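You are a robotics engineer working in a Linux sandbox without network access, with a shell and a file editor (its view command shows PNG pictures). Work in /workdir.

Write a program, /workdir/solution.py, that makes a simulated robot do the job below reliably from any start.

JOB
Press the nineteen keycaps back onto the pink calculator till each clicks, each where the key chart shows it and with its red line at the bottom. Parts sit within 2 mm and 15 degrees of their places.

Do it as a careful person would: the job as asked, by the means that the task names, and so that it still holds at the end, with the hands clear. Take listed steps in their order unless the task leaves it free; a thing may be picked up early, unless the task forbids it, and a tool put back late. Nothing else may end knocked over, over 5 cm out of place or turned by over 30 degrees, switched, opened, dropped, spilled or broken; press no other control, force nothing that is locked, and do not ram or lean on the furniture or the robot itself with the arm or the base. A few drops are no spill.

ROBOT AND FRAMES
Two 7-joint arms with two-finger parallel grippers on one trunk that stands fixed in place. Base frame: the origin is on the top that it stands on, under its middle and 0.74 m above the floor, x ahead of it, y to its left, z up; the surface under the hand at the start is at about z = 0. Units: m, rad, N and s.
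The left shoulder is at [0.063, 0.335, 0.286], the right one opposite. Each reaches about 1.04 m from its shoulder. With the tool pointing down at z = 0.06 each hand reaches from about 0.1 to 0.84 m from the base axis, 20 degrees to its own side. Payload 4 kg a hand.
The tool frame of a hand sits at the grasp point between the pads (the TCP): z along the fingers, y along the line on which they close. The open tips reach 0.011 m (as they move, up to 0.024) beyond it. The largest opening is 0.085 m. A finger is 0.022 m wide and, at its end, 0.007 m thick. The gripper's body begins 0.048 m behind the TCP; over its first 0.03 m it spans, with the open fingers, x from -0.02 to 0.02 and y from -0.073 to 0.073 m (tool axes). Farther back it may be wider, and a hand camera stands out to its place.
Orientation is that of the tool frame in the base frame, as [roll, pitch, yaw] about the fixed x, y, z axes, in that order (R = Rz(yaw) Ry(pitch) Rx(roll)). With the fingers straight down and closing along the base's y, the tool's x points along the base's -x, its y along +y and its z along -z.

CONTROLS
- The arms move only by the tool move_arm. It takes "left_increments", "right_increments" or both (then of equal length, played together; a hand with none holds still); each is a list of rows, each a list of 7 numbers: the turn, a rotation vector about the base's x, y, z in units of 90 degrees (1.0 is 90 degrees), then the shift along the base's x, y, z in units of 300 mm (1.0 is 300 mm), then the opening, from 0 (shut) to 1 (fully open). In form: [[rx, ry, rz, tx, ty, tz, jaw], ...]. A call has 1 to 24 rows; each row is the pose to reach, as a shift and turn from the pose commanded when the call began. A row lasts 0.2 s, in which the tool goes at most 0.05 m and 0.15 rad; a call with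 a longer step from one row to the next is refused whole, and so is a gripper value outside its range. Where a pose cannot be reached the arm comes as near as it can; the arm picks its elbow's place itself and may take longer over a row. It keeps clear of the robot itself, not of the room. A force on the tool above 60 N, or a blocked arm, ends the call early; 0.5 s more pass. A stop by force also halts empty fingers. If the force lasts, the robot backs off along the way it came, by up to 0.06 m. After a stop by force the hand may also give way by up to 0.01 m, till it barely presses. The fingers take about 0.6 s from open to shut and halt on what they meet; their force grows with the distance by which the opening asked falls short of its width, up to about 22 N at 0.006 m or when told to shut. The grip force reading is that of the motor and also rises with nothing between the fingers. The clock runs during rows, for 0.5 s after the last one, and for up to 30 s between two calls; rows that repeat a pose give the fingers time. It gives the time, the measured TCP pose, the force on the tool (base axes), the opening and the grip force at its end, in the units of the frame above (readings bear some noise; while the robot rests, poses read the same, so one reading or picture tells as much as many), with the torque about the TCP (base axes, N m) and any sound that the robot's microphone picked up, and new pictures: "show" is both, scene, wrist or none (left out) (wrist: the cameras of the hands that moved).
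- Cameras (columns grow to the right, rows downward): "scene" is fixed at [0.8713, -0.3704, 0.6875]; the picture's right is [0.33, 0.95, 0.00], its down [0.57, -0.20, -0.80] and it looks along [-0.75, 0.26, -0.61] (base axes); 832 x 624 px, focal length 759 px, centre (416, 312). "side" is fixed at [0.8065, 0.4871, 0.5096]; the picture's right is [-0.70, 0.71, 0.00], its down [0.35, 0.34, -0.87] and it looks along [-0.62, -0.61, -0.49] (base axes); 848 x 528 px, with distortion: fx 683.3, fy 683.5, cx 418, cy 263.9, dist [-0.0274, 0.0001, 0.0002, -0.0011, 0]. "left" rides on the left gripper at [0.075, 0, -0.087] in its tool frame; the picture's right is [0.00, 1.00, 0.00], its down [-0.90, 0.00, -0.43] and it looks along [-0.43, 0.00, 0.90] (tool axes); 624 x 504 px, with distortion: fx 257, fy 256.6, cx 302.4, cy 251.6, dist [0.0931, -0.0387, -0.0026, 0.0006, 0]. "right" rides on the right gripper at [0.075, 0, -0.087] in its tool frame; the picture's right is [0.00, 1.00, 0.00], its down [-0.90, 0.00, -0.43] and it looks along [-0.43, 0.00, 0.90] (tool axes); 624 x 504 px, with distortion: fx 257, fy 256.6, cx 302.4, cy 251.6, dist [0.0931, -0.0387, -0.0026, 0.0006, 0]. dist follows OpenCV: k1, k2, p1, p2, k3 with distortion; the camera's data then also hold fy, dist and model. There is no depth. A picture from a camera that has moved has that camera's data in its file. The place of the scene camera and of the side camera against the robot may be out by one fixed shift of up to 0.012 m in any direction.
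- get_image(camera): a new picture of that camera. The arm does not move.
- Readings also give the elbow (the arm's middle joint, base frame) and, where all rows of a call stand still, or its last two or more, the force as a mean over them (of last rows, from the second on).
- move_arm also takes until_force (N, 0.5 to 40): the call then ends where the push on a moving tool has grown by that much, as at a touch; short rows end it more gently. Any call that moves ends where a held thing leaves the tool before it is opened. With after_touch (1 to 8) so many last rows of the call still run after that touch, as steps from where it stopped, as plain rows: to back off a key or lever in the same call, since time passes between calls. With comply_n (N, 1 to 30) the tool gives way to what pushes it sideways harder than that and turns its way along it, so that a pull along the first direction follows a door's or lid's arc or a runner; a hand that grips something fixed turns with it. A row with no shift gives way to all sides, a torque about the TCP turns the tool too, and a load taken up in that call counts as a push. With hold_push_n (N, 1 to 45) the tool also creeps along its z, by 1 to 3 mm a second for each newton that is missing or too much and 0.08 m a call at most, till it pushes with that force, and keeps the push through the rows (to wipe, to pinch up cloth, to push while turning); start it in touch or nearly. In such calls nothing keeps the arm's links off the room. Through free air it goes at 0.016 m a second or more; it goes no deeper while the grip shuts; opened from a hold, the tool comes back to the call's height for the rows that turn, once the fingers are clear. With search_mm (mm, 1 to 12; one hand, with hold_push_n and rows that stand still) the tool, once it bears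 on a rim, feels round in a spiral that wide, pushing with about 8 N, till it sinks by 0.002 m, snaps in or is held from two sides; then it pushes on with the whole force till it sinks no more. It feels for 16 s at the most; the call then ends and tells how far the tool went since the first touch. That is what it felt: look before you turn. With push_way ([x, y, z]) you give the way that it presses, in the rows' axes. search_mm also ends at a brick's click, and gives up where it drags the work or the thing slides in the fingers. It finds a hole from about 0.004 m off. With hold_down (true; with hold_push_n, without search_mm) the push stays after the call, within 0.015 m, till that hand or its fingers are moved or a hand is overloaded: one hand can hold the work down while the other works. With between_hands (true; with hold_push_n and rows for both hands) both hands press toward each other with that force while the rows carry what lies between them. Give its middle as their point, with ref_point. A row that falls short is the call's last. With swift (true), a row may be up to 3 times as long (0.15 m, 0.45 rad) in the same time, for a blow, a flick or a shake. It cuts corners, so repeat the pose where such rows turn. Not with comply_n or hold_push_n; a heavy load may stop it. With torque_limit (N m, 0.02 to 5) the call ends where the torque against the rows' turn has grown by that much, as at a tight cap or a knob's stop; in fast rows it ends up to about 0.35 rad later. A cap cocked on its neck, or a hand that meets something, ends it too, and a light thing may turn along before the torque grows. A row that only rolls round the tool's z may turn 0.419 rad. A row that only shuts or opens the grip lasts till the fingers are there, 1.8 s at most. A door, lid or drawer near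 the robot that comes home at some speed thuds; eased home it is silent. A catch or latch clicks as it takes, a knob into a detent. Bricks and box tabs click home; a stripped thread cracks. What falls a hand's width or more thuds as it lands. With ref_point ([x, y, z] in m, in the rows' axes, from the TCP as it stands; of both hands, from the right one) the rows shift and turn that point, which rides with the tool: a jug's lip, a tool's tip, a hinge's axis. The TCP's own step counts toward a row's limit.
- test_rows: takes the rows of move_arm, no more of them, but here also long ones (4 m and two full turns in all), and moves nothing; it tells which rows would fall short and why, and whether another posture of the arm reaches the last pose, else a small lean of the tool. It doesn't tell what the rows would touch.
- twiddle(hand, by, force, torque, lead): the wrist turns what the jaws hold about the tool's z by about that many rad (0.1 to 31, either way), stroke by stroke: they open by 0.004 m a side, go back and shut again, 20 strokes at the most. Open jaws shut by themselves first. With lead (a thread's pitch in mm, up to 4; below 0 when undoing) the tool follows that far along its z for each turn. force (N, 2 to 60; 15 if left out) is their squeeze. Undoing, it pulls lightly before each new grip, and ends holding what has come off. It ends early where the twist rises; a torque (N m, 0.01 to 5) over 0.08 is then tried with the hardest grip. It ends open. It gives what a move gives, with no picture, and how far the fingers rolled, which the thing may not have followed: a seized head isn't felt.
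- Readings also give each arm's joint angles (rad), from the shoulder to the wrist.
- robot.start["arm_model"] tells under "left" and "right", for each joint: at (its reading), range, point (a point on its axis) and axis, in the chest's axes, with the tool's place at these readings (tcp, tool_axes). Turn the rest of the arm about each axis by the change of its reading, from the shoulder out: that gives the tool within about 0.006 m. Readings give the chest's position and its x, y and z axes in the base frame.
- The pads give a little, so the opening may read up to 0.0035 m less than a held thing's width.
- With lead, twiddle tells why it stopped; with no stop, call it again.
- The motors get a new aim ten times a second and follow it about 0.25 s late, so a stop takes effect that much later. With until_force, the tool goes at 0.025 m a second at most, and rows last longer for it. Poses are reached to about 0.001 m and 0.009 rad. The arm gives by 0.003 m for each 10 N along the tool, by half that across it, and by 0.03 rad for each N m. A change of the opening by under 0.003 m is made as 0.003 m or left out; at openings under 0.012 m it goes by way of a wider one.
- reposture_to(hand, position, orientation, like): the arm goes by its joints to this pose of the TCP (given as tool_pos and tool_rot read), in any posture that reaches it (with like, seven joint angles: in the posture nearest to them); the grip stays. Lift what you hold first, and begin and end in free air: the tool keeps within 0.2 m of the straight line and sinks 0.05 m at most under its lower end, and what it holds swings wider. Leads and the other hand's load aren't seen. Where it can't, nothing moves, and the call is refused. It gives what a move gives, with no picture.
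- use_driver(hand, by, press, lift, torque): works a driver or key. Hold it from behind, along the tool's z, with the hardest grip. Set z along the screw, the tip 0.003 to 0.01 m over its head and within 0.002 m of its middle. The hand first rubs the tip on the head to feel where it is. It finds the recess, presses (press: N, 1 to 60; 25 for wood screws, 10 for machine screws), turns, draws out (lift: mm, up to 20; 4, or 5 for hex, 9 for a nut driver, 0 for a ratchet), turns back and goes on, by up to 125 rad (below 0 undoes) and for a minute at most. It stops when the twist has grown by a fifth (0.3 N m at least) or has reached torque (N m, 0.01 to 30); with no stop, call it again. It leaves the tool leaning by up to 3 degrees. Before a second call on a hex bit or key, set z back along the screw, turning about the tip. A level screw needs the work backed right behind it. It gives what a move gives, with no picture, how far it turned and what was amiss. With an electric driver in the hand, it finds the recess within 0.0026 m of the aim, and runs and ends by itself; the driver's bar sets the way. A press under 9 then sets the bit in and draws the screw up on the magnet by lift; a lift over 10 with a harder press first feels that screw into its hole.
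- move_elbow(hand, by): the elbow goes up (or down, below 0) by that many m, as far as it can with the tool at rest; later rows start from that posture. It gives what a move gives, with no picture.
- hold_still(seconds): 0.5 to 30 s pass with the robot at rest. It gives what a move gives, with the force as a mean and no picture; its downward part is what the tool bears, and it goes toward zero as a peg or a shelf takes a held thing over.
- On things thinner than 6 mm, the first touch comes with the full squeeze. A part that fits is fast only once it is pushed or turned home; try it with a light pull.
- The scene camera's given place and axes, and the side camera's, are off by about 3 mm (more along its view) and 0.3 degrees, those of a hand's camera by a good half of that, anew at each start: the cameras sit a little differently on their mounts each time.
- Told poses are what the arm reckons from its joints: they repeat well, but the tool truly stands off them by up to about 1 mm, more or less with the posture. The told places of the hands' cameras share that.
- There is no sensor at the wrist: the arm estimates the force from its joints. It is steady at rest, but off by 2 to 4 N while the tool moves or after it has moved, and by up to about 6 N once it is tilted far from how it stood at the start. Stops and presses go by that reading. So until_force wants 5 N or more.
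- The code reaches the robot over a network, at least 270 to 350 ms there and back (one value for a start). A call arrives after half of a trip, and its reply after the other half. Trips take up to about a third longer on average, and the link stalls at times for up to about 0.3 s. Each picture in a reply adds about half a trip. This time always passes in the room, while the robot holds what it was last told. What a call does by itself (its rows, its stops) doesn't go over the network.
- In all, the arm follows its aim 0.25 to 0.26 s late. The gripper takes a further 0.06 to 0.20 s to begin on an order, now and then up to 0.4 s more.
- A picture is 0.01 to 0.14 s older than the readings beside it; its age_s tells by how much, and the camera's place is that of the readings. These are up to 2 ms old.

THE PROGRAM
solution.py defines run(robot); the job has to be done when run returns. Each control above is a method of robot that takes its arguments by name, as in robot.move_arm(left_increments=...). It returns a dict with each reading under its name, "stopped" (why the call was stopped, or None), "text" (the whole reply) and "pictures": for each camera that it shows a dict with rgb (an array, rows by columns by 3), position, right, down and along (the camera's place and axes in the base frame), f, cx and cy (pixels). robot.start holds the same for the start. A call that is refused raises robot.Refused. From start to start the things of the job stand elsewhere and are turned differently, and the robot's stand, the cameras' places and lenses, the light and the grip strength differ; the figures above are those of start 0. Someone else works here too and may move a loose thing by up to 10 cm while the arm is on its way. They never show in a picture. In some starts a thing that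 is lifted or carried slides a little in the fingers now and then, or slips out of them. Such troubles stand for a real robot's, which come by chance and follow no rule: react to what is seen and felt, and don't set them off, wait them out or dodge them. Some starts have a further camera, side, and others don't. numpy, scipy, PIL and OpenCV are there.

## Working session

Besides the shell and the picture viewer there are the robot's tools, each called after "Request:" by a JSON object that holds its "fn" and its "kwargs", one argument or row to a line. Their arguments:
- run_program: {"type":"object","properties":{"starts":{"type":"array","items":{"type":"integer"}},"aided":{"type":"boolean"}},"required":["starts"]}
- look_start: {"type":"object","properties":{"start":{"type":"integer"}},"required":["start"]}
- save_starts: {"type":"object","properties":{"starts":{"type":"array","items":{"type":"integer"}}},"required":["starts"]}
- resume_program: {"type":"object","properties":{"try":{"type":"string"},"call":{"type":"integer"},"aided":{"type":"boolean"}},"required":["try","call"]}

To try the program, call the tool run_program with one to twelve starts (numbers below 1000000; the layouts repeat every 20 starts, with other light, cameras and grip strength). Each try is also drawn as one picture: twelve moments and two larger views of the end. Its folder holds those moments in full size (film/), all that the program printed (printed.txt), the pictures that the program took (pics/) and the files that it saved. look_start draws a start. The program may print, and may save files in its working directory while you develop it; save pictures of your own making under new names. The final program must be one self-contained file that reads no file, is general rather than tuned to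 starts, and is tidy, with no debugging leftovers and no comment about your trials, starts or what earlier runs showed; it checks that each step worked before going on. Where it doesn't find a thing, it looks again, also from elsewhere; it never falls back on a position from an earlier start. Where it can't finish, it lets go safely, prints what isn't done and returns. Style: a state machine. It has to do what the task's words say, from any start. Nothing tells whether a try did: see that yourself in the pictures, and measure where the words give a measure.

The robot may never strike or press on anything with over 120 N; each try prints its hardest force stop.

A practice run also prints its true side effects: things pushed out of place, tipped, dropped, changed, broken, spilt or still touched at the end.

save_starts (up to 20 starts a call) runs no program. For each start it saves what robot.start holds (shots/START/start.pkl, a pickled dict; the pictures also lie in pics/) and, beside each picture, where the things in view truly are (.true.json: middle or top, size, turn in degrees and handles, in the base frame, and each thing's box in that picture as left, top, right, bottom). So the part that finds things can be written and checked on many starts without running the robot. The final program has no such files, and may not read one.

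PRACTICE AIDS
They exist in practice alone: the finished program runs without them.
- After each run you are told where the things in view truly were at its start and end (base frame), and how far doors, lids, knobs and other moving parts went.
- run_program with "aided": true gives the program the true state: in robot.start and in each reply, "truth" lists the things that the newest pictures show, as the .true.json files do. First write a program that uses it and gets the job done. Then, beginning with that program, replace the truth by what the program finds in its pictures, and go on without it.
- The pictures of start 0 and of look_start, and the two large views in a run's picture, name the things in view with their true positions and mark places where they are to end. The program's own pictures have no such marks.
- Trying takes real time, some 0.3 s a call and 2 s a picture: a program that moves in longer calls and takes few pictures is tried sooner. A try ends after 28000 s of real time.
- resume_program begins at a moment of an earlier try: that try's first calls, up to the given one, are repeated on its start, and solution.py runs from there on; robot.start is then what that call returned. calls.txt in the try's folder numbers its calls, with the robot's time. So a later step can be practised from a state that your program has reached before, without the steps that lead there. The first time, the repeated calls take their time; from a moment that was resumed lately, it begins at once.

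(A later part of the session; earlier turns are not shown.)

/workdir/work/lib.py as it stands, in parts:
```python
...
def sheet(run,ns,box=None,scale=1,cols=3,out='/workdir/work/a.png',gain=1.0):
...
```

Request:
{"fn": "run_program", "kwargs": {
  "starts": [96,103,104,105,106,107,108,109,110,111,112,113]
}}

```text
start 96: the program ran to its end; ended at 610 s after 359 calls; force stops 0; side effects: none; picture: runs/036_start96/film.png
truly, at the start (base frame, m): desk calculator middle [0.263, -0.008, 0.018], turned -86.0 degrees; keycap middle [0.21, -0.143, 0.006], turned -76.0 degrees; keycap middle [0.304, 0.104, 0.006], turned -129.0 degrees; keycap middle [0.217, 0.164, 0.006], turned -90.0 degrees; keycap middle [0.352, -0.138, 0.006], turned 167.0 degrees; keycap middle [0.226, 0.204, 0.006], turned -120.0 degrees; keycap middle [0.213, 0.116, 0.006], turned -115.0 degrees; keycap middle [0.243, 0.254, 0.006], turned 77.0 degrees; keycap middle [0.223, -0.187, 0.006], turned 64.0 degrees; keycap middle [0.367, 0.114, 0.006], turned 72.0 degrees; keycap middle [0.371, 0.161, 0.006], turned -174.0 degrees; keycap middle [0.26, 0.099, 0.006], turned -70.0 degrees; keycap middle [0.339, -0.286, 0.006], turned -55.0 degrees; keycap middle [0.273, 0.182, 0.006], turned -109.0 degrees; keycap middle [0.384, -0.18, 0.006], turned 126.0 degrees; keycap middle [0.282, -0.155, 0.006], turned -87.0 degrees
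truly, at the end (base frame, m): desk calculator middle [0.263, -0.006, 0.018], turned -87.0 degrees; keycap middle [0.281, 0.022, 0.026], turned -85.0 degrees; keycap middle [0.282, -0.004, 0.026], turned -87.0 degrees; keycap middle [0.284, -0.031, 0.026], turned -85.0 degrees; keycap middle [0.285, -0.058, 0.026], turned -88.0 degrees; keycap middle [0.252, 0.048, 0.026], turned -88.0 degrees; keycap middle [0.254, 0.021, 0.026], turned -87.0 degrees; keycap middle [0.255, -0.006, 0.026], turned -89.0 degrees; keycap middle [0.257, -0.033, 0.026], turned -89.0 degrees; keycap middle [0.258, -0.06, 0.026], turned -86.0 degrees; keycap middle [0.226, 0.047, 0.026], turned -87.0 degrees; keycap middle [0.227, 0.02, 0.026], turned -89.0 degrees; keycap middle [0.228, -0.007, 0.026], turned -88.0 degrees; keycap middle [0.23, -0.034, 0.026], turned -89.0 degrees; keycap middle [0.231, -0.061, 0.026], turned -87.0 degrees; keycap middle [0.199, 0.045, 0.026], turned -86.0 degrees
All caps have clicked home and match the chart.

start 103: the program ran to its end; ended at 623 s after 391 calls; force stops 0; side effects: none; picture: runs/036_start103/film.png
truly, at the start (base frame, m): desk calculator middle [0.23, 0.03, 0.018], turned -90.0 degrees; keycap middle [0.175, -0.079, 0.006], turned -100.0 degrees; keycap middle [0.234, 0.148, 0.006], turned -113.0 degrees; keycap middle [0.266, 0.244, 0.006], turned -79.0 degrees; keycap middle [0.286, -0.094, 0.006], turned 175.0 degrees; keycap middle [0.247, 0.286, 0.006], turned -88.0 degrees; keycap middle [0.172, 0.169, 0.006], turned -116.0 degrees; keycap middle [0.193, 0.405, 0.006], turned -59.0 degrees; keycap middle [0.18, -0.125, 0.006], turned -69.0 degrees; keycap middle [0.285, 0.133, 0.006],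 turned -71.0 degrees; keycap middle [0.29, 0.184, 0.006], turned -12.0 degrees; keycap middle [0.182, 0.244, 0.006], turned -87.0 degrees; keycap middle [0.188, -0.174, 0.006], turned -20.0 degrees; keycap middle [0.286, 0.377, 0.006], turned 115.0 degrees; keycap middle [0.306, -0.195, 0.006], turned -63.0 degrees; keycap middle [0.223, -0.098, 0.006], turned -120.0 degrees
truly, at the end (base frame, m): desk calculator middle [0.228, 0.031, 0.018], turned -91.0 degrees; keycap middle [0.248, 0.058, 0.026], turned -92.0 degrees; keycap middle [0.247, 0.031, 0.026], turned -90.0 degrees; keycap middle [0.247, 0.004, 0.026], turned -91.0 degrees; keycap middle [0.246, -0.023, 0.026], turned -91.0 degrees; keycap middle [0.221, 0.085, 0.026], turned -92.0 degrees; keycap middle [0.221, 0.058, 0.026], turned -91.0 degrees; keycap middle [0.22, 0.031, 0.026], turned -91.0 degrees; keycap middle [0.22, 0.004, 0.026], turned -91.0 degrees; keycap middle [0.219, -0.023, 0.026], turned -92.0 degrees; keycap middle [0.194, 0.086, 0.026], turned -90.0 degrees; keycap middle [0.194, 0.059, 0.026], turned -92.0 degrees; keycap middle [0.193, 0.032, 0.026], turned -91.0 degrees; keycap middle [0.193, 0.005, 0.026], turned -91.0 degrees; keycap middle [0.192, -0.022, 0.026], turned -89.0 degrees; keycap middle [0.167, 0.086, 0.026], turned -93.0 degrees
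All caps have clicked home and match the chart.

start 104: the program ran to its end; ended at 618 s after 389 calls; force stops 0; side effects: none; picture: runs/036_start104/film.png
truly, at the start (base frame, m): desk calculator middle [0.213, 0.029, 0.018], turned -91.0 degrees; keycap middle [0.175, -0.097, 0.006], turned -99.0 degrees; keycap middle [0.27, 0.184, 0.006], turned -133.0 degrees; keycap middle [0.177, 0.25, 0.006], turned -98.0 degrees; keycap middle [0.292, -0.08, 0.006], turned -92.0 degrees; keycap middle [0.236, 0.324, 0.006], turned -157.0 degrees; keycap middle [0.16, 0.157, 0.006], turned -141.0 degrees; keycap middle [0.179, 0.357, 0.006], turned -107.0 degrees; keycap middle [0.177, -0.176, 0.006], turned -54.0 degrees; keycap middle [0.212, 0.148, 0.006], turned 25.0 degrees; keycap middle [0.316, 0.203, 0.006], turned -140.0 degrees; keycap middle [0.201, 0.188, 0.006], turned -79.0 degrees; keycap middle [0.183, -0.221, 0.006], turned 7.0 degrees; keycap middle [0.233, 0.278, 0.006], turned -100.0 degrees; keycap middle [0.329, -0.191, 0.006], turned -119.0 degrees; keycap middle [0.232, -0.083, 0.006], turned 63.0 degrees
truly, at the end (base frame, m): desk calculator middle [0.212, 0.03, 0.018], turned -92.0 degrees; keycap middle [0.232, 0.057, 0.026], turned -91.0 degrees; keycap middle [0.231, 0.03, 0.026], turned -93.0 degrees; keycap middle [0.23, 0.003, 0.026], turned -93.0 degrees; keycap middle [0.229, -0.024, 0.026], turned -94.0 degrees; keycap middle [0.205, 0.084, 0.026], turned -91.0 degrees; keycap middle [0.205, 0.057, 0.026], turned -92.0 degrees; keycap middle [0.204, 0.03, 0.026], turned -92.0 degrees; keycap middle [0.203, 0.003, 0.026], turned -92.0 degrees; keycap middle [0.202, -0.024, 0.026], turned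 -91.0 degrees; keycap middle [0.178, 0.085, 0.026], turned -91.0 degrees; keycap middle [0.178, 0.058, 0.026], turned -91.0 degrees; keycap middle [0.177, 0.031, 0.026], turned -92.0 degrees; keycap middle [0.176, 0.004, 0.026], turned -94.0 degrees; keycap middle [0.175, -0.023, 0.026], turned -92.0 degrees; keycap middle [0.151, 0.086, 0.026], turned -91.0 degrees
All caps have clicked home and match the chart.

start 105: the program ran to its end; ended at 747 s after 444 calls; force stops 0; side effects: none; picture: runs/036_start105/film.png
truly, at the start (base frame, m): desk calculator middle [0.274, -0.133, 0.018], turned -91.0 degrees; keycap middle [0.217, -0.257, 0.006], turned -175.0 degrees; keycap middle [0.296, 0.006, 0.006], turned -143.0 degrees; keycap middle [0.214, 0.048, 0.006], turned -115.0 degrees; keycap middle [0.304, -0.248, 0.006], turned -85.0 degrees; keycap middle [0.222, 0.109, 0.006], turned -103.0 degrees; keycap middle [0.219, 0.005, 0.006], turned -168.0 degrees; keycap middle [0.338, 0.184, 0.006], turned -24.0 degrees; keycap middle [0.348, -0.252, 0.006], turned -55.0 degrees; keycap middle [0.344, 0.017, 0.006], turned -166.0 degrees; keycap middle [0.33, 0.106, 0.006], turned -79.0 degrees; keycap middle [0.269, 0.052, 0.006], turned -61.0 degrees; keycap middle [0.219, -0.32, 0.006], turned -28.0 degrees; keycap middle [0.213, 0.17, 0.006], turned 4.0 degrees; keycap middle [0.336, -0.405, 0.006], turned 99.0 degrees; keycap middle [0.258, -0.246, 0.006], turned 7.0 degrees
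truly, at the end (base frame, m): desk calculator middle [0.273, -0.133, 0.018], turned -91.0 degrees; keycap middle [0.293, -0.106, 0.026], turned -89.0 degrees; keycap middle [0.292, -0.133, 0.026], turned -91.0 degrees; keycap middle [0.292, -0.16, 0.026], turned -93.0 degrees; keycap middle [0.291, -0.187, 0.026], turned -91.0 degrees; keycap middle [0.267, -0.079, 0.026], turned -90.0 degrees; keycap middle [0.266, -0.106, 0.026], turned -89.0 degrees; keycap middle [0.265, -0.133, 0.026], turned -91.0 degrees; keycap middle [0.265, -0.16, 0.026], turned -89.0 degrees; keycap middle [0.264, -0.187, 0.026], turned -92.0 degrees; keycap middle [0.24, -0.078, 0.026], turned -88.0 degrees; keycap middle [0.239, -0.105, 0.026], turned -92.0 degrees; keycap middle [0.238, -0.132, 0.026], turned -90.0 degrees; keycap middle [0.238, -0.159, 0.026], turned -92.0 degrees; keycap middle [0.237, -0.186, 0.026], turned -89.0 degrees; keycap middle [0.213, -0.078, 0.026], turned -92.0 degrees
All caps have clicked home and match the chart.

start 106: the program ran to its end; ended at 643 s after 373 calls; force stops 0; side effects: none; picture: runs/036_start106/film.png
truly, at the start (base frame, m): desk calculator middle [0.28, -0.02, 0.018], turned -90.0 degrees; keycap middle [0.226, -0.151, 0.006], turned -87.0 degrees; keycap middle [0.295, 0.088, 0.006], turned 137.0 degrees; keycap middle [0.239, 0.142, 0.006], turned -91.0 degrees; keycap middle [0.331, -0.145, 0.006], turned 91.0 degrees; keycap middle [0.212, 0.215, 0.006], turned 151.0 degrees; keycap middle [0.208, 0.094, 0.006], turned -109.0 degrees; keycap middle [0.29, 0.305, 0.006], turned -92.0 degrees; keycap middle [0.224, -0.194, 0.006], turned -70.0 degrees; keycap middle [0.368, 0.125, 0.006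], turned -83.0 degrees; keycap middle [0.349, 0.197, 0.006], turned -126.0 degrees; keycap middle [0.278, 0.133, 0.006], turned -106.0 degrees; keycap middle [0.212, -0.263, 0.006], turned 36.0 degrees; keycap middle [0.296, 0.236, 0.006], turned -77.0 degrees; keycap middle [0.379, -0.243, 0.006], turned 165.0 degrees; keycap middle [0.289, -0.139, 0.006], turned -114.0 degrees
truly, at the end (base frame, m): desk calculator middle [0.277, -0.022, 0.018], turned -90.0 degrees; keycap middle [0.296, 0.005, 0.026], turned -89.0 degrees; keycap middle [0.296, -0.022, 0.026], turned -91.0 degrees; keycap middle [0.297, -0.049, 0.026], turned -92.0 degrees; keycap middle [0.297, -0.076, 0.026], turned -90.0 degrees; keycap middle [0.269, 0.032, 0.026], turned -87.0 degrees; keycap middle [0.269, 0.005, 0.026], turned -89.0 degrees; keycap middle [0.269, -0.022, 0.026], turned -90.0 degrees; keycap middle [0.27, -0.049, 0.026], turned -91.0 degrees; keycap middle [0.27, -0.076, 0.026], turned -91.0 degrees; keycap middle [0.242, 0.032, 0.026], turned -90.0 degrees; keycap middle [0.242, 0.005, 0.026], turned -90.0 degrees; keycap middle [0.242, -0.022, 0.026], turned -90.0 degrees; keycap middle [0.243, -0.049, 0.026], turned -91.0 degrees; keycap middle [0.243, -0.076, 0.026], turned -91.0 degrees; keycap middle [0.215, 0.032, 0.026], turned -88.0 degrees
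All caps have clicked home and match the chart.

start 107: the program ran to its end; ended at 623 s after 380 calls; force stops 0; side effects: none; picture: runs/036_start107/film.png
truly, at the start (base frame, m): desk calculator middle [0.211, 0.017, 0.018], turned -90.0 degrees; keycap middle [0.188, -0.099, 0.006], turned -83.0 degrees; keycap middle [0.235, 0.135, 0.006], turned -134.0 degrees; keycap middle [0.269, 0.258, 0.006], turned -54.0 degrees; keycap middle [0.301, -0.108, 0.006], turned -107.0 degrees; keycap middle [0.165, 0.221, 0.006], turned -36.0 degrees; keycap middle [0.158, 0.134, 0.006], turned -113.0 degrees; keycap middle [0.258, 0.356, 0.006], turned 127.0 degrees; keycap middle [0.186, -0.176, 0.006], turned -56.0 degrees; keycap middle [0.286, 0.143, 0.006], turned -3.0 degrees; keycap middle [0.29, 0.188, 0.006], turned 102.0 degrees; keycap middle [0.251, 0.214, 0.006], turned -91.0 degrees; keycap middle [0.168, -0.219, 0.006], turned -150.0 degrees; keycap middle [0.194, 0.262, 0.006], turned -96.0 degrees; keycap middle [0.319, -0.218, 0.006], turned -94.0 degrees; keycap middle [0.239, -0.102, 0.006], turned -105.0 degrees
truly, at the end (base frame, m): desk calculator middle [0.21, 0.017, 0.018], turned -90.0 degrees; keycap middle [0.23, 0.044, 0.026], turned -90.0 degrees; keycap middle [0.229, 0.017, 0.026], turned -91.0 degrees; keycap middle [0.229, -0.01, 0.026], turned -91.0 degrees; keycap middle [0.229, -0.037, 0.026], turned -91.0 degrees; keycap middle [0.203, 0.071, 0.026], turned -90.0 degrees; keycap middle [0.203, 0.044, 0.026], turned -91.0 degrees; keycap middle [0.202, 0.017, 0.026], turned -91.0 degrees; keycap middle [0.202, -0.01, 0.026], turned -91.0 degrees; keycap middle [0.202, -0.037, 0.026],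 turned -90.0 degrees; keycap middle [0.176, 0.071, 0.026], turned -89.0 degrees; keycap middle [0.176, 0.044, 0.026], turned -88.0 degrees; keycap middle [0.175, 0.017, 0.026], turned -89.0 degrees; keycap middle [0.175, -0.01, 0.026], turned -93.0 degrees; keycap middle [0.175, -0.037, 0.026], turned -89.0 degrees; keycap middle [0.149, 0.072, 0.026], turned -92.0 degrees
All caps have clicked home and match the chart.

start 108: the program ran to its end; ended at 754 s after 433 calls; force stops 0; side effects: none; picture: runs/036_start108/film.png
truly, at the start (base frame, m): desk calculator middle [0.231, -0.02, 0.018], turned -91.0 degrees; keycap middle [0.173, -0.151, 0.006], turned -74.0 degrees; keycap middle [0.222, 0.092, 0.006], turned -117.0 degrees; keycap middle [0.155, 0.143, 0.006], turned -97.0 degrees; keycap middle [0.275, -0.168, 0.006], turned 168.0 degrees; keycap middle [0.207, 0.196, 0.006], turned -101.0 degrees; keycap middle [0.159, 0.091, 0.006], turned 160.0 degrees; keycap middle [0.179, 0.287, 0.006], turned -6.0 degrees; keycap middle [0.182, -0.196, 0.006], turned -55.0 degrees; keycap middle [0.262, 0.094, 0.006], turned 100.0 degrees; keycap middle [0.274, 0.155, 0.006], turned -83.0 degrees; keycap middle [0.214, 0.146, 0.006], turned -72.0 degrees; keycap middle [0.173, -0.281, 0.006], turned -104.0 degrees; keycap middle [0.238, 0.29, 0.006], turned 177.0 degrees; keycap middle [0.272, -0.241, 0.006], turned -123.0 degrees; keycap middle [0.222, -0.131, 0.006], turned -160.0 degrees
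truly, at the end (base frame, m): desk calculator middle [0.231, -0.02, 0.018], turned -90.0 degrees; keycap middle [0.25, 0.007, 0.026], turned -92.0 degrees; keycap middle [0.25, -0.02, 0.026], turned -90.0 degrees; keycap middle [0.25, -0.047, 0.026], turned -90.0 degrees; keycap middle [0.249, -0.074, 0.026], turned -89.0 degrees; keycap middle [0.223, 0.034, 0.026], turned -90.0 degrees; keycap middle [0.223, 0.007, 0.026], turned -89.0 degrees; keycap middle [0.223, -0.02, 0.026], turned -91.0 degrees; keycap middle [0.223, -0.047, 0.026], turned -93.0 degrees; keycap middle [0.222, -0.074, 0.026], turned -90.0 degrees; keycap middle [0.196, 0.034, 0.026], turned -90.0 degrees; keycap middle [0.196, 0.007, 0.026], turned -90.0 degrees; keycap middle [0.196, -0.02, 0.026], turned -93.0 degrees; keycap middle [0.196, -0.047, 0.026], turned -89.0 degrees; keycap middle [0.195, -0.074, 0.026], turned -90.0 degrees; keycap middle [0.169, 0.035, 0.026], turned -89.0 degrees
A cap has slipped out of the fingers and is looked for.
All caps have clicked home and match the chart.

start 109: the program ran to its end; ended at 636 s after 377 calls; force stops 0; side effects: none; picture: runs/036_start109/film.png
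truly, at the start (base frame, m): desk calculator middle [0.222, 0.02, 0.018], turned -87.0 degrees; keycap middle [0.162, -0.087, 0.006], turned -93.0 degrees; keycap middle [0.242, 0.164, 0.006], turned -100.0 degrees; keycap middle [0.183, 0.202, 0.006], turned -85.0 degrees; keycap middle [0.288, -0.123, 0.006], turned -98.0 degrees; keycap middle [0.28, 0.217, 0.006], turned 16.0 degrees; keycap middle [0.198, 0.161, 0.006], turned -103.0 degrees; keycap middle [0.182, 0.325, 0.006], turned -117.0 degrees; keycap middle [0.155, -0.138, 0.006], turned -32.0 degrees; keycap middle [0.286, 0.127, 0.006], turned 64.0 degrees; keycap middle [0.325, 0.205, 0.006], turned -30.0 degrees; keycap middle [0.226, 0.209, 0.006], turned -90.0 degrees; keycap middle [0.179, -0.212, 0.006], turned -53.0 degrees; keycap middle [0.214, 0.261, 0.006], turned -72.0 degrees; keycap middle [0.318, -0.164, 0.006], turned -107.0 degrees; keycap middle [0.242, -0.099, 0.006], turned -107.0 degrees
truly, at the end (base frame, m): desk calculator middle [0.223, 0.018, 0.018], turned -87.0 degrees; keycap middle [0.241, 0.046, 0.026], turned -86.0 degrees; keycap middle [0.242, 0.019, 0.026], turned -87.0 degrees; keycap middle [0.244, -0.008, 0.026], turned -86.0 degrees; keycap middle [0.245, -0.035, 0.026], turned -88.0 degrees; keycap middle [0.212, 0.071, 0.026], turned -88.0 degrees; keycap middle [0.214, 0.044, 0.026], turned -86.0 degrees; keycap middle [0.215, 0.017, 0.026], turned -87.0 degrees; keycap middle [0.217, -0.01, 0.026], turned -88.0 degrees; keycap middle [0.218, -0.037, 0.026], turned -87.0 degrees; keycap middle [0.185, 0.07, 0.026], turned -87.0 degrees; keycap middle [0.187, 0.043, 0.026], turned -85.0 degrees; keycap middle [0.188, 0.016, 0.026], turned -87.0 degrees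; keycap middle [0.19, -0.011, 0.026], turned -87.0 degrees; keycap middle [0.191, -0.038, 0.026], turned -87.0 degrees; keycap middle [0.158, 0.068, 0.026], turned -86.0 degrees
All caps have clicked home and match the chart.

start 110: the program ran to its end; ended at 682 s after 412 calls; force stops 0; side effects: none; picture: runs/036_start110/film.png
truly, at the start (base frame, m): desk calculator middle [0.22, 0.033, 0.018], turned -90.0 degrees; keycap middle [0.287, -0.145, 0.006], turned -62.0 degrees; keycap middle [0.235, 0.149, 0.006], turned -130.0 degrees; keycap middle [0.191, 0.214, 0.006], turned -80.0 degrees; keycap middle [0.273, -0.096, 0.006], turned -93.0 degrees; keycap middle [0.157, 0.264, 0.006], turned -119.0 degrees; keycap middle [0.155, 0.155, 0.006], turned -106.0 degrees; keycap middle [0.232, 0.319, 0.006], turned 115.0 degrees; keycap middle [0.179, -0.136, 0.006], turned -61.0 degrees; keycap middle [0.29, 0.158, 0.006], turned -54.0 degrees; keycap middle [0.28, 0.209, 0.006], turned -85.0 degrees; keycap middle [0.23, 0.198, 0.006], turned -88.0 degrees; keycap middle [0.21, -0.198, 0.006], turned -70.0 degrees; keycap middle [0.318, 0.248, 0.006], turned 176.0 degrees; keycap middle [0.323, -0.215, 0.006], turned -90.0 degrees; keycap middle [0.224, -0.102, 0.006], turned -95.0 degrees
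truly, at the end (base frame, m): desk calculator middle [0.22, 0.03, 0.018], turned -90.0 degrees; keycap middle [0.239, 0.057, 0.026], turned -90.0 degrees; keycap middle [0.239, 0.03, 0.026], turned -90.0 degrees; keycap middle [0.239, 0.003, 0.026], turned -90.0 degrees; keycap middle [0.239, -0.024, 0.026], turned -89.0 degrees; keycap middle [0.211, 0.084, 0.026], turned -88.0 degrees; keycap middle [0.212, 0.057, 0.026], turned -90.0 degrees; keycap middle [0.212, 0.03, 0.026], turned -89.0 degrees; keycap middle [0.212, 0.003, 0.026], turned -88.0 degrees; keycap middle [0.212, -0.024, 0.026], turned -90.0 degrees; keycap middle [0.184, 0.083, 0.026], turned -90.0 degrees; keycap middle [0.185, 0.056, 0.026], turned -89.0 degrees; keycap middle [0.185, 0.029, 0.026], turned -94.0 degrees; keycap middle [0.185, 0.002, 0.026], turned -91.0 degrees; keycap middle [0.185, -0.025, 0.026], turned -90.0 degrees; keycap middle [0.157, 0.083, 0.026], turned -89.0 degrees
A cap has slipped out of the fingers and is looked for.
A cap has slipped out of the fingers and is looked for.
All caps have clicked home and match the chart.

start 111: the program ran to its end; ended at 628 s after 382 calls; force stops 0; side effects: none; picture: runs/036_start111/film.png
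truly, at the start (base frame, m): desk calculator middle [0.23, 0.03, 0.018], turned -90.0 degrees; keycap middle [0.167, -0.089, 0.006], turned -94.0 degrees; keycap middle [0.237, 0.142, 0.006], turned -28.0 degrees; keycap middle [0.18, 0.202, 0.006], turned -93.0 degrees; keycap middle [0.289, -0.083, 0.006], turned 165.0 degrees; keycap middle [0.167, 0.275, 0.006], turned -124.0 degrees; keycap middle [0.161, 0.149, 0.006], turned -95.0 degrees; keycap middle [0.224, 0.367, 0.006], turned 153.0 degrees; keycap middle [0.158, -0.169, 0.006], turned -67.0 degrees; keycap middle [0.296, 0.134, 0.006], turned 161.0 degrees; keycap middle [0.32, 0.219, 0.006], turned -106.0 degrees; keycap middle [0.247, 0.2, 0.006], turned -71.0 degrees; keycap middle [0.191, -0.221, 0.006], turned 179.0 degrees; keycap middle [0.241, 0.274, 0.006], turned -100.0 degrees; keycap middle [0.298, -0.187, 0.006], turned 134.0 degrees; keycap middle [0.206, -0.082, 0.006], turned -84.0 degrees
truly, at the end (base frame, m): desk calculator middle [0.234, 0.029, 0.018], turned -90.0 degrees; keycap middle [0.253, 0.056, 0.026], turned -88.0 degrees; keycap middle [0.253, 0.029, 0.026], turned -89.0 degrees; keycap middle [0.254, 0.002, 0.026], turned -90.0 degrees; keycap middle [0.254, -0.025, 0.026], turned -91.0 degrees; keycap middle [0.226, 0.083, 0.026], turned -91.0 degrees; keycap middle [0.226, 0.056, 0.026], turned -89.0 degrees; keycap middle [0.226, 0.029, 0.026], turned -91.0 degrees; keycap middle [0.227, 0.002, 0.026], turned -92.0 degrees; keycap middle [0.227, -0.025, 0.026], turned -90.0 degrees; keycap middle [0.199, 0.083, 0.026], turned -90.0 degrees; keycap middle [0.199, 0.056, 0.026], turned -90.0 degrees; keycap middle [0.199, 0.029, 0.026], turned -89.0 degrees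; keycap middle [0.2, 0.002, 0.026], turned -91.0 degrees; keycap middle [0.2, -0.025, 0.026], turned -91.0 degrees; keycap middle [0.172, 0.083, 0.026], turned -87.0 degrees
All caps have clicked home and match the chart.

start 112: the program ran to its end; ended at 634 s after 378 calls; force stops 0; side effects: none; picture: runs/036_start112/film.png
truly, at the start (base frame, m): desk calculator middle [0.281, -0.031, 0.018], turned -92.0 degrees; keycap middle [0.226, -0.159, 0.006], turned 27.0 degrees; keycap middle [0.338, 0.144, 0.006], turned -123.0 degrees; keycap middle [0.208, 0.149, 0.006], turned -80.0 degrees; keycap middle [0.344, -0.147, 0.006], turned -94.0 degrees; keycap middle [0.271, 0.111, 0.006], turned 73.0 degrees; keycap middle [0.219, 0.088, 0.006], turned -100.0 degrees; keycap middle [0.316, 0.279, 0.006], turned -33.0 degrees; keycap middle [0.231, -0.216, 0.006], turned 89.0 degrees; keycap middle [0.328, 0.087, 0.006], turned -108.0 degrees; keycap middle [0.388, 0.123, 0.006], turned -132.0 degrees; keycap middle [0.224, 0.19, 0.006], turned -70.0 degrees; keycap middle [0.33, -0.198, 0.006], turned -22.0 degrees; keycap middle [0.281, 0.158, 0.006], turned -70.0 degrees; keycap middle [0.352, -0.284, 0.006], turned 62.0 degrees; keycap middle [0.306, -0.152, 0.006], turned -105.0 degrees
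truly, at the end (base frame, m): desk calculator middle [0.282, -0.031, 0.018], turned -92.0 degrees; keycap middle [0.302, -0.005, 0.026], turned -91.0 degrees; keycap middle [0.301, -0.032, 0.026], turned -94.0 degrees; keycap middle [0.3, -0.059, 0.026], turned -93.0 degrees; keycap middle [0.299, -0.086, 0.026], turned -92.0 degrees; keycap middle [0.276, 0.023, 0.026], turned -91.0 degrees; keycap middle [0.275, -0.004, 0.026], turned -92.0 degrees; keycap middle [0.274, -0.031, 0.026], turned -91.0 degrees; keycap middle [0.273, -0.058, 0.026], turned -93.0 degrees; keycap middle [0.272, -0.085, 0.026], turned -90.0 degrees; keycap middle [0.249, 0.024, 0.026], turned -92.0 degrees; keycap middle [0.248, -0.003, 0.026], turned -93.0 degrees; keycap middle [0.247, -0.03, 0.026], turned -93.0 degrees; keycap middle [0.246, -0.057, 0.026], turned -92.0 degrees; keycap middle [0.245, -0.084, 0.026], turned -95.0 degrees; keycap middle [0.222, 0.025, 0.026], turned -92.0 degrees
All caps have clicked home and match the chart.

start 113: the program ran to its end; ended at 594 s after 369 calls; force stops 0; side effects: none; picture: runs/036_start113/film.png
truly, at the start (base frame, m): desk calculator middle [0.266, 0.038, 0.018], turned -92.0 degrees; keycap middle [0.225, -0.085, 0.006], turned -103.0 degrees; keycap middle [0.274, 0.146, 0.006], turned -123.0 degrees; keycap middle [0.291, 0.232, 0.006], turned 92.0 degrees; keycap middle [0.349, -0.073, 0.006], turned -98.0 degrees; keycap middle [0.223, 0.25, 0.006], turned -95.0 degrees; keycap middle [0.23, 0.148, 0.006], turned -115.0 degrees; keycap middle [0.215, 0.309, 0.006], turned -19.0 degrees; keycap middle [0.229, -0.135, 0.006], turned 21.0 degrees; keycap middle [0.321, 0.155, 0.006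], turned -55.0 degrees; keycap middle [0.361, 0.202, 0.006], turned -32.0 degrees; keycap middle [0.25, 0.211, 0.006], turned 79.0 degrees; keycap middle [0.244, -0.183, 0.006], turned -10.0 degrees; keycap middle [0.279, 0.284, 0.006], turned 113.0 degrees; keycap middle [0.36, -0.209, 0.006], turned -12.0 degrees; keycap middle [0.274, -0.085, 0.006], turned -102.0 degrees
truly, at the end (base frame, m): desk calculator middle [0.269, 0.037, 0.018], turned -93.0 degrees; keycap middle [0.289, 0.063, 0.026], turned -93.0 degrees; keycap middle [0.288, 0.036, 0.026], turned -94.0 degrees; keycap middle [0.287, 0.009, 0.026], turned -91.0 degrees; keycap middle [0.286, -0.018, 0.026], turned -92.0 degrees; keycap middle [0.264, 0.091, 0.026], turned -92.0 degrees; keycap middle [0.262, 0.064, 0.026], turned -92.0 degrees; keycap middle [0.261, 0.037, 0.026], turned -93.0 degrees; keycap middle [0.26, 0.01, 0.026], turned -90.0 degrees; keycap middle [0.259, -0.017, 0.026], turned -94.0 degrees; keycap middle [0.237, 0.093, 0.026], turned -94.0 degrees; keycap middle [0.235, 0.066, 0.026], turned -92.0 degrees; keycap middle [0.234, 0.039, 0.026], turned -93.0 degrees; keycap middle [0.233, 0.012, 0.026], turned -98.0 degrees; keycap middle [0.232, -0.015, 0.026], turned -92.0 degrees; keycap middle [0.21, 0.094, 0.026], turned -95.0 degrees
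All caps have clicked home and match the chart.
```

```bash
cd /workdir; python3 work/t62.py 036 | head -2; grep -c back_out runs/036*/debug.txt | grep -v ":0"; python3 work/odd.py 036 7 | cut -c1-125 | grep -v "final n=20 wrong=\[\]"
```

```text
73 shallow picks; failed 0
fails []
== 036_start103 5
 362.9 r shut 0.0 | #74 [246.4 286.4 3.1] tw1.60 op0.0 key 5 D 8 12
 365.4 r pick>choose | #74 [246.1 287.2 48. ] tw1.59 op30.0 key 5 D 7 12
 365.4 r choose>examine | #74 [246.1 287.2 48. ] tw1.59 op30.0 key 5 D 7 12
 367.0 r examine>choose | #75 [221.7 292.8 75. ] tw1.56 op30.0 key 5 D 8 12
== 036_start104 10
 61.8 l settle [ 1.4 -0.4 -0.2] [-0.002 0.003 0.002] | #15 [235.3 -83.1 47.8] tw5.37 op30.3 key 15 D 19 1
 313.7 r held 3 0.81 [-0. 0.1] 1.7 | #65 [229.2 1.7 48.3] tw3.19 op20.1 key 3 D 9 10
 317.1 r held 3 0.78 [ 0. -0.] -0.5 | #66 [229.5 2.1 26.2] tw3.16 op20.1 key 3 D 9 10
 317.1 r miss inf | #66 [229.5 2.1 26.2] tw3.16 op20.1 key 3 D 9 10
 318.7 r lower>carry | #66 [230.3 1.9 48.2] tw3.17 op20.1 key 3 D 9 10
 320.2 r held 3 0.81 [-0. 0.] -0.2 | #67 [229.8 1.9 48. ] tw3.17 op20.1 key 3 D 9 10
 323.6 r held 3 0.8 [-0. -0.] -0.2 | #68 [229.4 1.7 26.3] tw3.17 op20.1 key 3 D 9 10
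== 036_start105 13
 171.3 r miss 1.3 | #35 [ 263.4 -184.7 27.5] tw5.63 op20.1 key 9 D 16 3
 245.7 r held 13 0.98 [0.2 0.1] -6.5 | #50 [ 238.4 -159.8 47.7] tw4.35 op19.5 key 13 D 13 6
 372.9 l held 15 0.97 [ 1.7 -0. ] -1.7 | #74 [211.1 -76.8 27.2] tw3.73 op19.5 key 15 D 9 10
 372.9 l miss inf | #74 [211.1 -76.8 27.2] tw3.73 op19.5 key 15 D 9 10
 374.3 l lower>carry | #74 [211. -76.7 48.5] tw3.73 op19.5 key 15 D 9 10
 375.9 l held 15 0.98 [ 1.6 -0.1] -2.0 | #75 [211. -76.6 48. ] tw3.73 op19.5 key 15 D 9 10
 375.9 l line_up>set_down | #75 [211. -76.6 48. ] tw3.73 op19.5 key 15 D 9 10
== 036_start106 5
 203.5 r held 13 0.99 [-0.1 -0. ] -7.5 | #42 [242.5 -49.3 47.8] tw4.52 op19.5 key 13 D 13 6
 319.7 r held 10 0.97 [ 0.6 -0. ] 9.4 | #63 [240.4 31.3 31.7] tw5.52 op19.5 key 10 S 9 10
 319.7 r miss inf | #63 [240.4 31.3 31.7] tw5.52 op19.5 key 10 S 9 10
 321.3 r lower>carry | #63 [240.1 30.6 48.1] tw5.52 op19.5 key 10 S 9 10
== 036_start107 2
 95.8 l fit False True 31.8 | #21 [235.2 135.3 47.9] tw4.78 op20.0 key 2 D 17 2
== 036_start108 25
 72.1 l held 9 0.98 [-1.3 0.2] 0.4 | #16 [263.5 94.1 3.3] tw4.02 op19.6 key 9 D 18 1
 209.9 l miss inf | #43 [168.5 -19.1 26.1] tw2.83 op20.0 key 17 D 13 6
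 211.4 l lower>carry | #43 [168.6 -19.6 48.4] tw2.83 op20.0 key 17 D 13 6
 436.1 r carry>dropped | #87 [199.1 230.3 200.2] tw1.54 op0.0 key 7 S 5 14 stopped in row 7 (right hand): the held thing left
 437.3 r dropped>examine | #87 [199.2 230.4 200.3] tw1.54 op0.0 key 7 S 5 14
 447.6 r strays 3 [([166.0, 44.0, 37.0], [0.41, 0.21, 0.89], 1.11), ([100.0, 252.0, 6.0], [-0.05, 0.05, -1.0], 0.43)] | #90 [
 447.6 r examine>choose | #90 [223.4 224.6 75.2] tw4.73 op29.9 key 7 S 5 14
== 036_start109 3
 567.1 l approach>choose | #108 [ 254.2 -208. 47.6] tw5.68 op30.1 1 19
624.8 final n=18 wrong=[] maxoff=0.3 maxturn=3
== 036_start110 10
 192.8 l carry>dropped | #41 [298.1 146.1 48.1] tw3.05 op0.0 key 13 D 13 6 stopped in row 14 (left hand): the held thing left
 193.9 l dropped>examine | #41 [297.9 145.7 75.3] tw3.05 op0.0 key 13 D 13 6
 195.6 l examine>choose | #42 [280.6 163.7 75.1] tw3.02 op30.0 key 13 D 14 6
 359.1 r carry>dropped | #73 [234.3 271.3 48.9] tw3.08 op0.0 key 7 D 8 11 stopped in row 4 (right hand): the held thing left 
 360.3 r dropped>examine | #73 [234.6 271.7 75.5] tw3.08 op0.0 key 7 D 8 11
 362.0 r examine>choose | #74 [228.1 247.3 74.7] tw3.16 op30.0 key 7 D 9 11
 590.2 l approach>choose | #114 [ 256.1 -197.6 47.7] tw2.79 op30.0 key 18 R 2 18
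== 036_start111 3
 129.7 l held 10 0.97 [1.7 0. ] -2.0 | #27 [194.8 81.3 48.4] tw1.64 op19.5 key 10 D 16 3
 129.7 l line_up>set_down | #27 [194.8 81.3 48.4] tw1.64 op19.5 key 10 D 16 3
== 036_start112 3
 205.2 l line_up>find_keyboard | #42 [247.2 24.8 47.9] tw4.07 op20.0 key 10 D 13 6
 210.2 l find_keyboard>carry | #44 [220.3 -8.4 99.7] tw4.02 op20.0 key 10 D 13 6
== 036_start113 1
== 036_start96 1
```

```bash
cd /workdir/work; grep -E "key 3 " ../runs/036_start104/debug.txt | grep -E "held|rests|miss" | sed -E 's/ +/ /g; s/q7 \S+ //' | cut -c1-100; grep -h " held " ../runs/03[46]*/debug.txt | awk '{print $5}' | sort -n | head -24 | tr '\n' ' '; python3 -c "
from lib import *
sheet('036_start104',[64,65,66,68],(240,220,370,330),3,2)"; sed -n 280,324p ../src/20_vision.py
```

```text
 309.7 r held 3 0.87 [-0. -0.9] 0.5 | #64 [175.6 250.2 3.6] tw2.81 ln0.00 op20.1 key 3 D 9 10 
 313.7 r held 3 0.81 [-0. 0.1] 1.7 | #65 [229.2 1.7 48.3] tw3.19 ln0.00 op20.1 key 3 D 9 10 
 317.1 r held 3 0.78 [ 0. -0.] -0.5 | #66 [229.5 2.1 26.2] tw3.16 ln0.00 op20.1 key 3 D 9 10 
 317.1 r miss inf | #66 [229.5 2.1 26.2] tw3.16 ln0.00 op20.1 key 3 D 9 10 
 320.2 r held 3 0.81 [-0. 0.] -0.2 | #67 [229.8 1.9 48. ] tw3.17 ln0.00 op20.1 key 3 D 9 10 
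 323.6 r held 3 0.8 [-0. -0.] -0.2 | #68 [229.4 1.7 26.3] tw3.17 ln0.01 op20.1 key 3 D 9 10 
 323.6 r miss 0.2 | #68 [229.4 1.7 26.3] tw3.17 ln0.01 op20.1 key 3 D 9 10 
 327.2 r rests [(0.99, 0.2, -1), (0.99, 0.2, -1)] | #69 [229.5 1.5 47.7] tw3.17 ln0.01 op25.5 key 3 
#118 #133 #17 #22 #26 #41 #73 #87 #93 #94 0.0 0.25 0.78 0.8 0.81 0.81 0.87 0.87 0.89 0.89 0.89 0.89 0.89 0.89 
def line_direction(view, place):
    """The turn of a face as its red line tells it, and how plainly the line stands out."""
    angles = np.linspace(-np.pi, np.pi, 72, endpoint=False)
    up = np.stack([np.cos(angles), np.sin(angles), 0 * angles], -1)[:, None]
    across = np.linspace(-0.0025, 0.0025, 5)[None, :, None] * np.cross(UP, up)
    red = np.max([tints(view.colours(place - drop * up + across))[0].mean(1)
                  for drop in LINE_DROP + np.array([-8e-4, 0, 8e-4])], axis=0)
    return angles[red.argmax()], float(red.max() - np.median(red))


def rim_height(view, place):
    """The height of a face, from how large its rim looks."""
    radii = np.arange(0.0075, 0.0135, 0.0001)
    circle = np.array([heading(angle) for angle in np.linspace(0, 2 * np.pi, 48, endpoint=False)])
    gold = np.median(tints(view.colours(place + radii[:, None, None] * circle))[1], axis=1)
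    weight = np.clip(gold - (gold[0] + gold.max()) / 2, 1e-9, None)
    return view.position[2] - (view.position[2] - place[2]) * RIM_RADIUS * weight.sum() / (weight @ radii)


def find_caps(view, chart, z, near=None, reach=0.33):
    """The caps that lie face up with their faces at about this height."""
    step = 0.0007
    if near is None:
        grid = view.level_grid(z, step, reach)
    else:
        span = np.arange(-reach - 0.016, reach + 0.016, step)
        grid = at_height(near, z) + np.stack(np.meshgrid(span, span, [0.0], indexing="ij"), -1)[:, :, 0]
    _, yellow = tints(view.colours(grid))
    rim = ring_kernel(step, (RIM_RADIUS - 7e-4, RIM_RADIUS + 7e-4), [(0.0065, 0.008), (0.0115, 0.013)])
    score = cv2.filter2D(yellow, -1, rim)
    caps = []
    for i, j in peaks(score, 17, 0.03)[:60]:
        place = grid[i, j]
        uv = view.pixels(place)
        if uv.min() < 8 or uv[0] > view.rgb.shape[1] - 8 or view.detail(place) < 550:
            continue
        yaw, plain = line_direction(view, place)
        if plain > 0.06:
            cap = chart.read(view, place, yaw)
            if cap.fit > 0.8 and gap(cap.place, place) < 0.003 and all(gap(cap.place, c.place) > 0.012 for c in caps):
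                caps.append(cap)
    return caps
```

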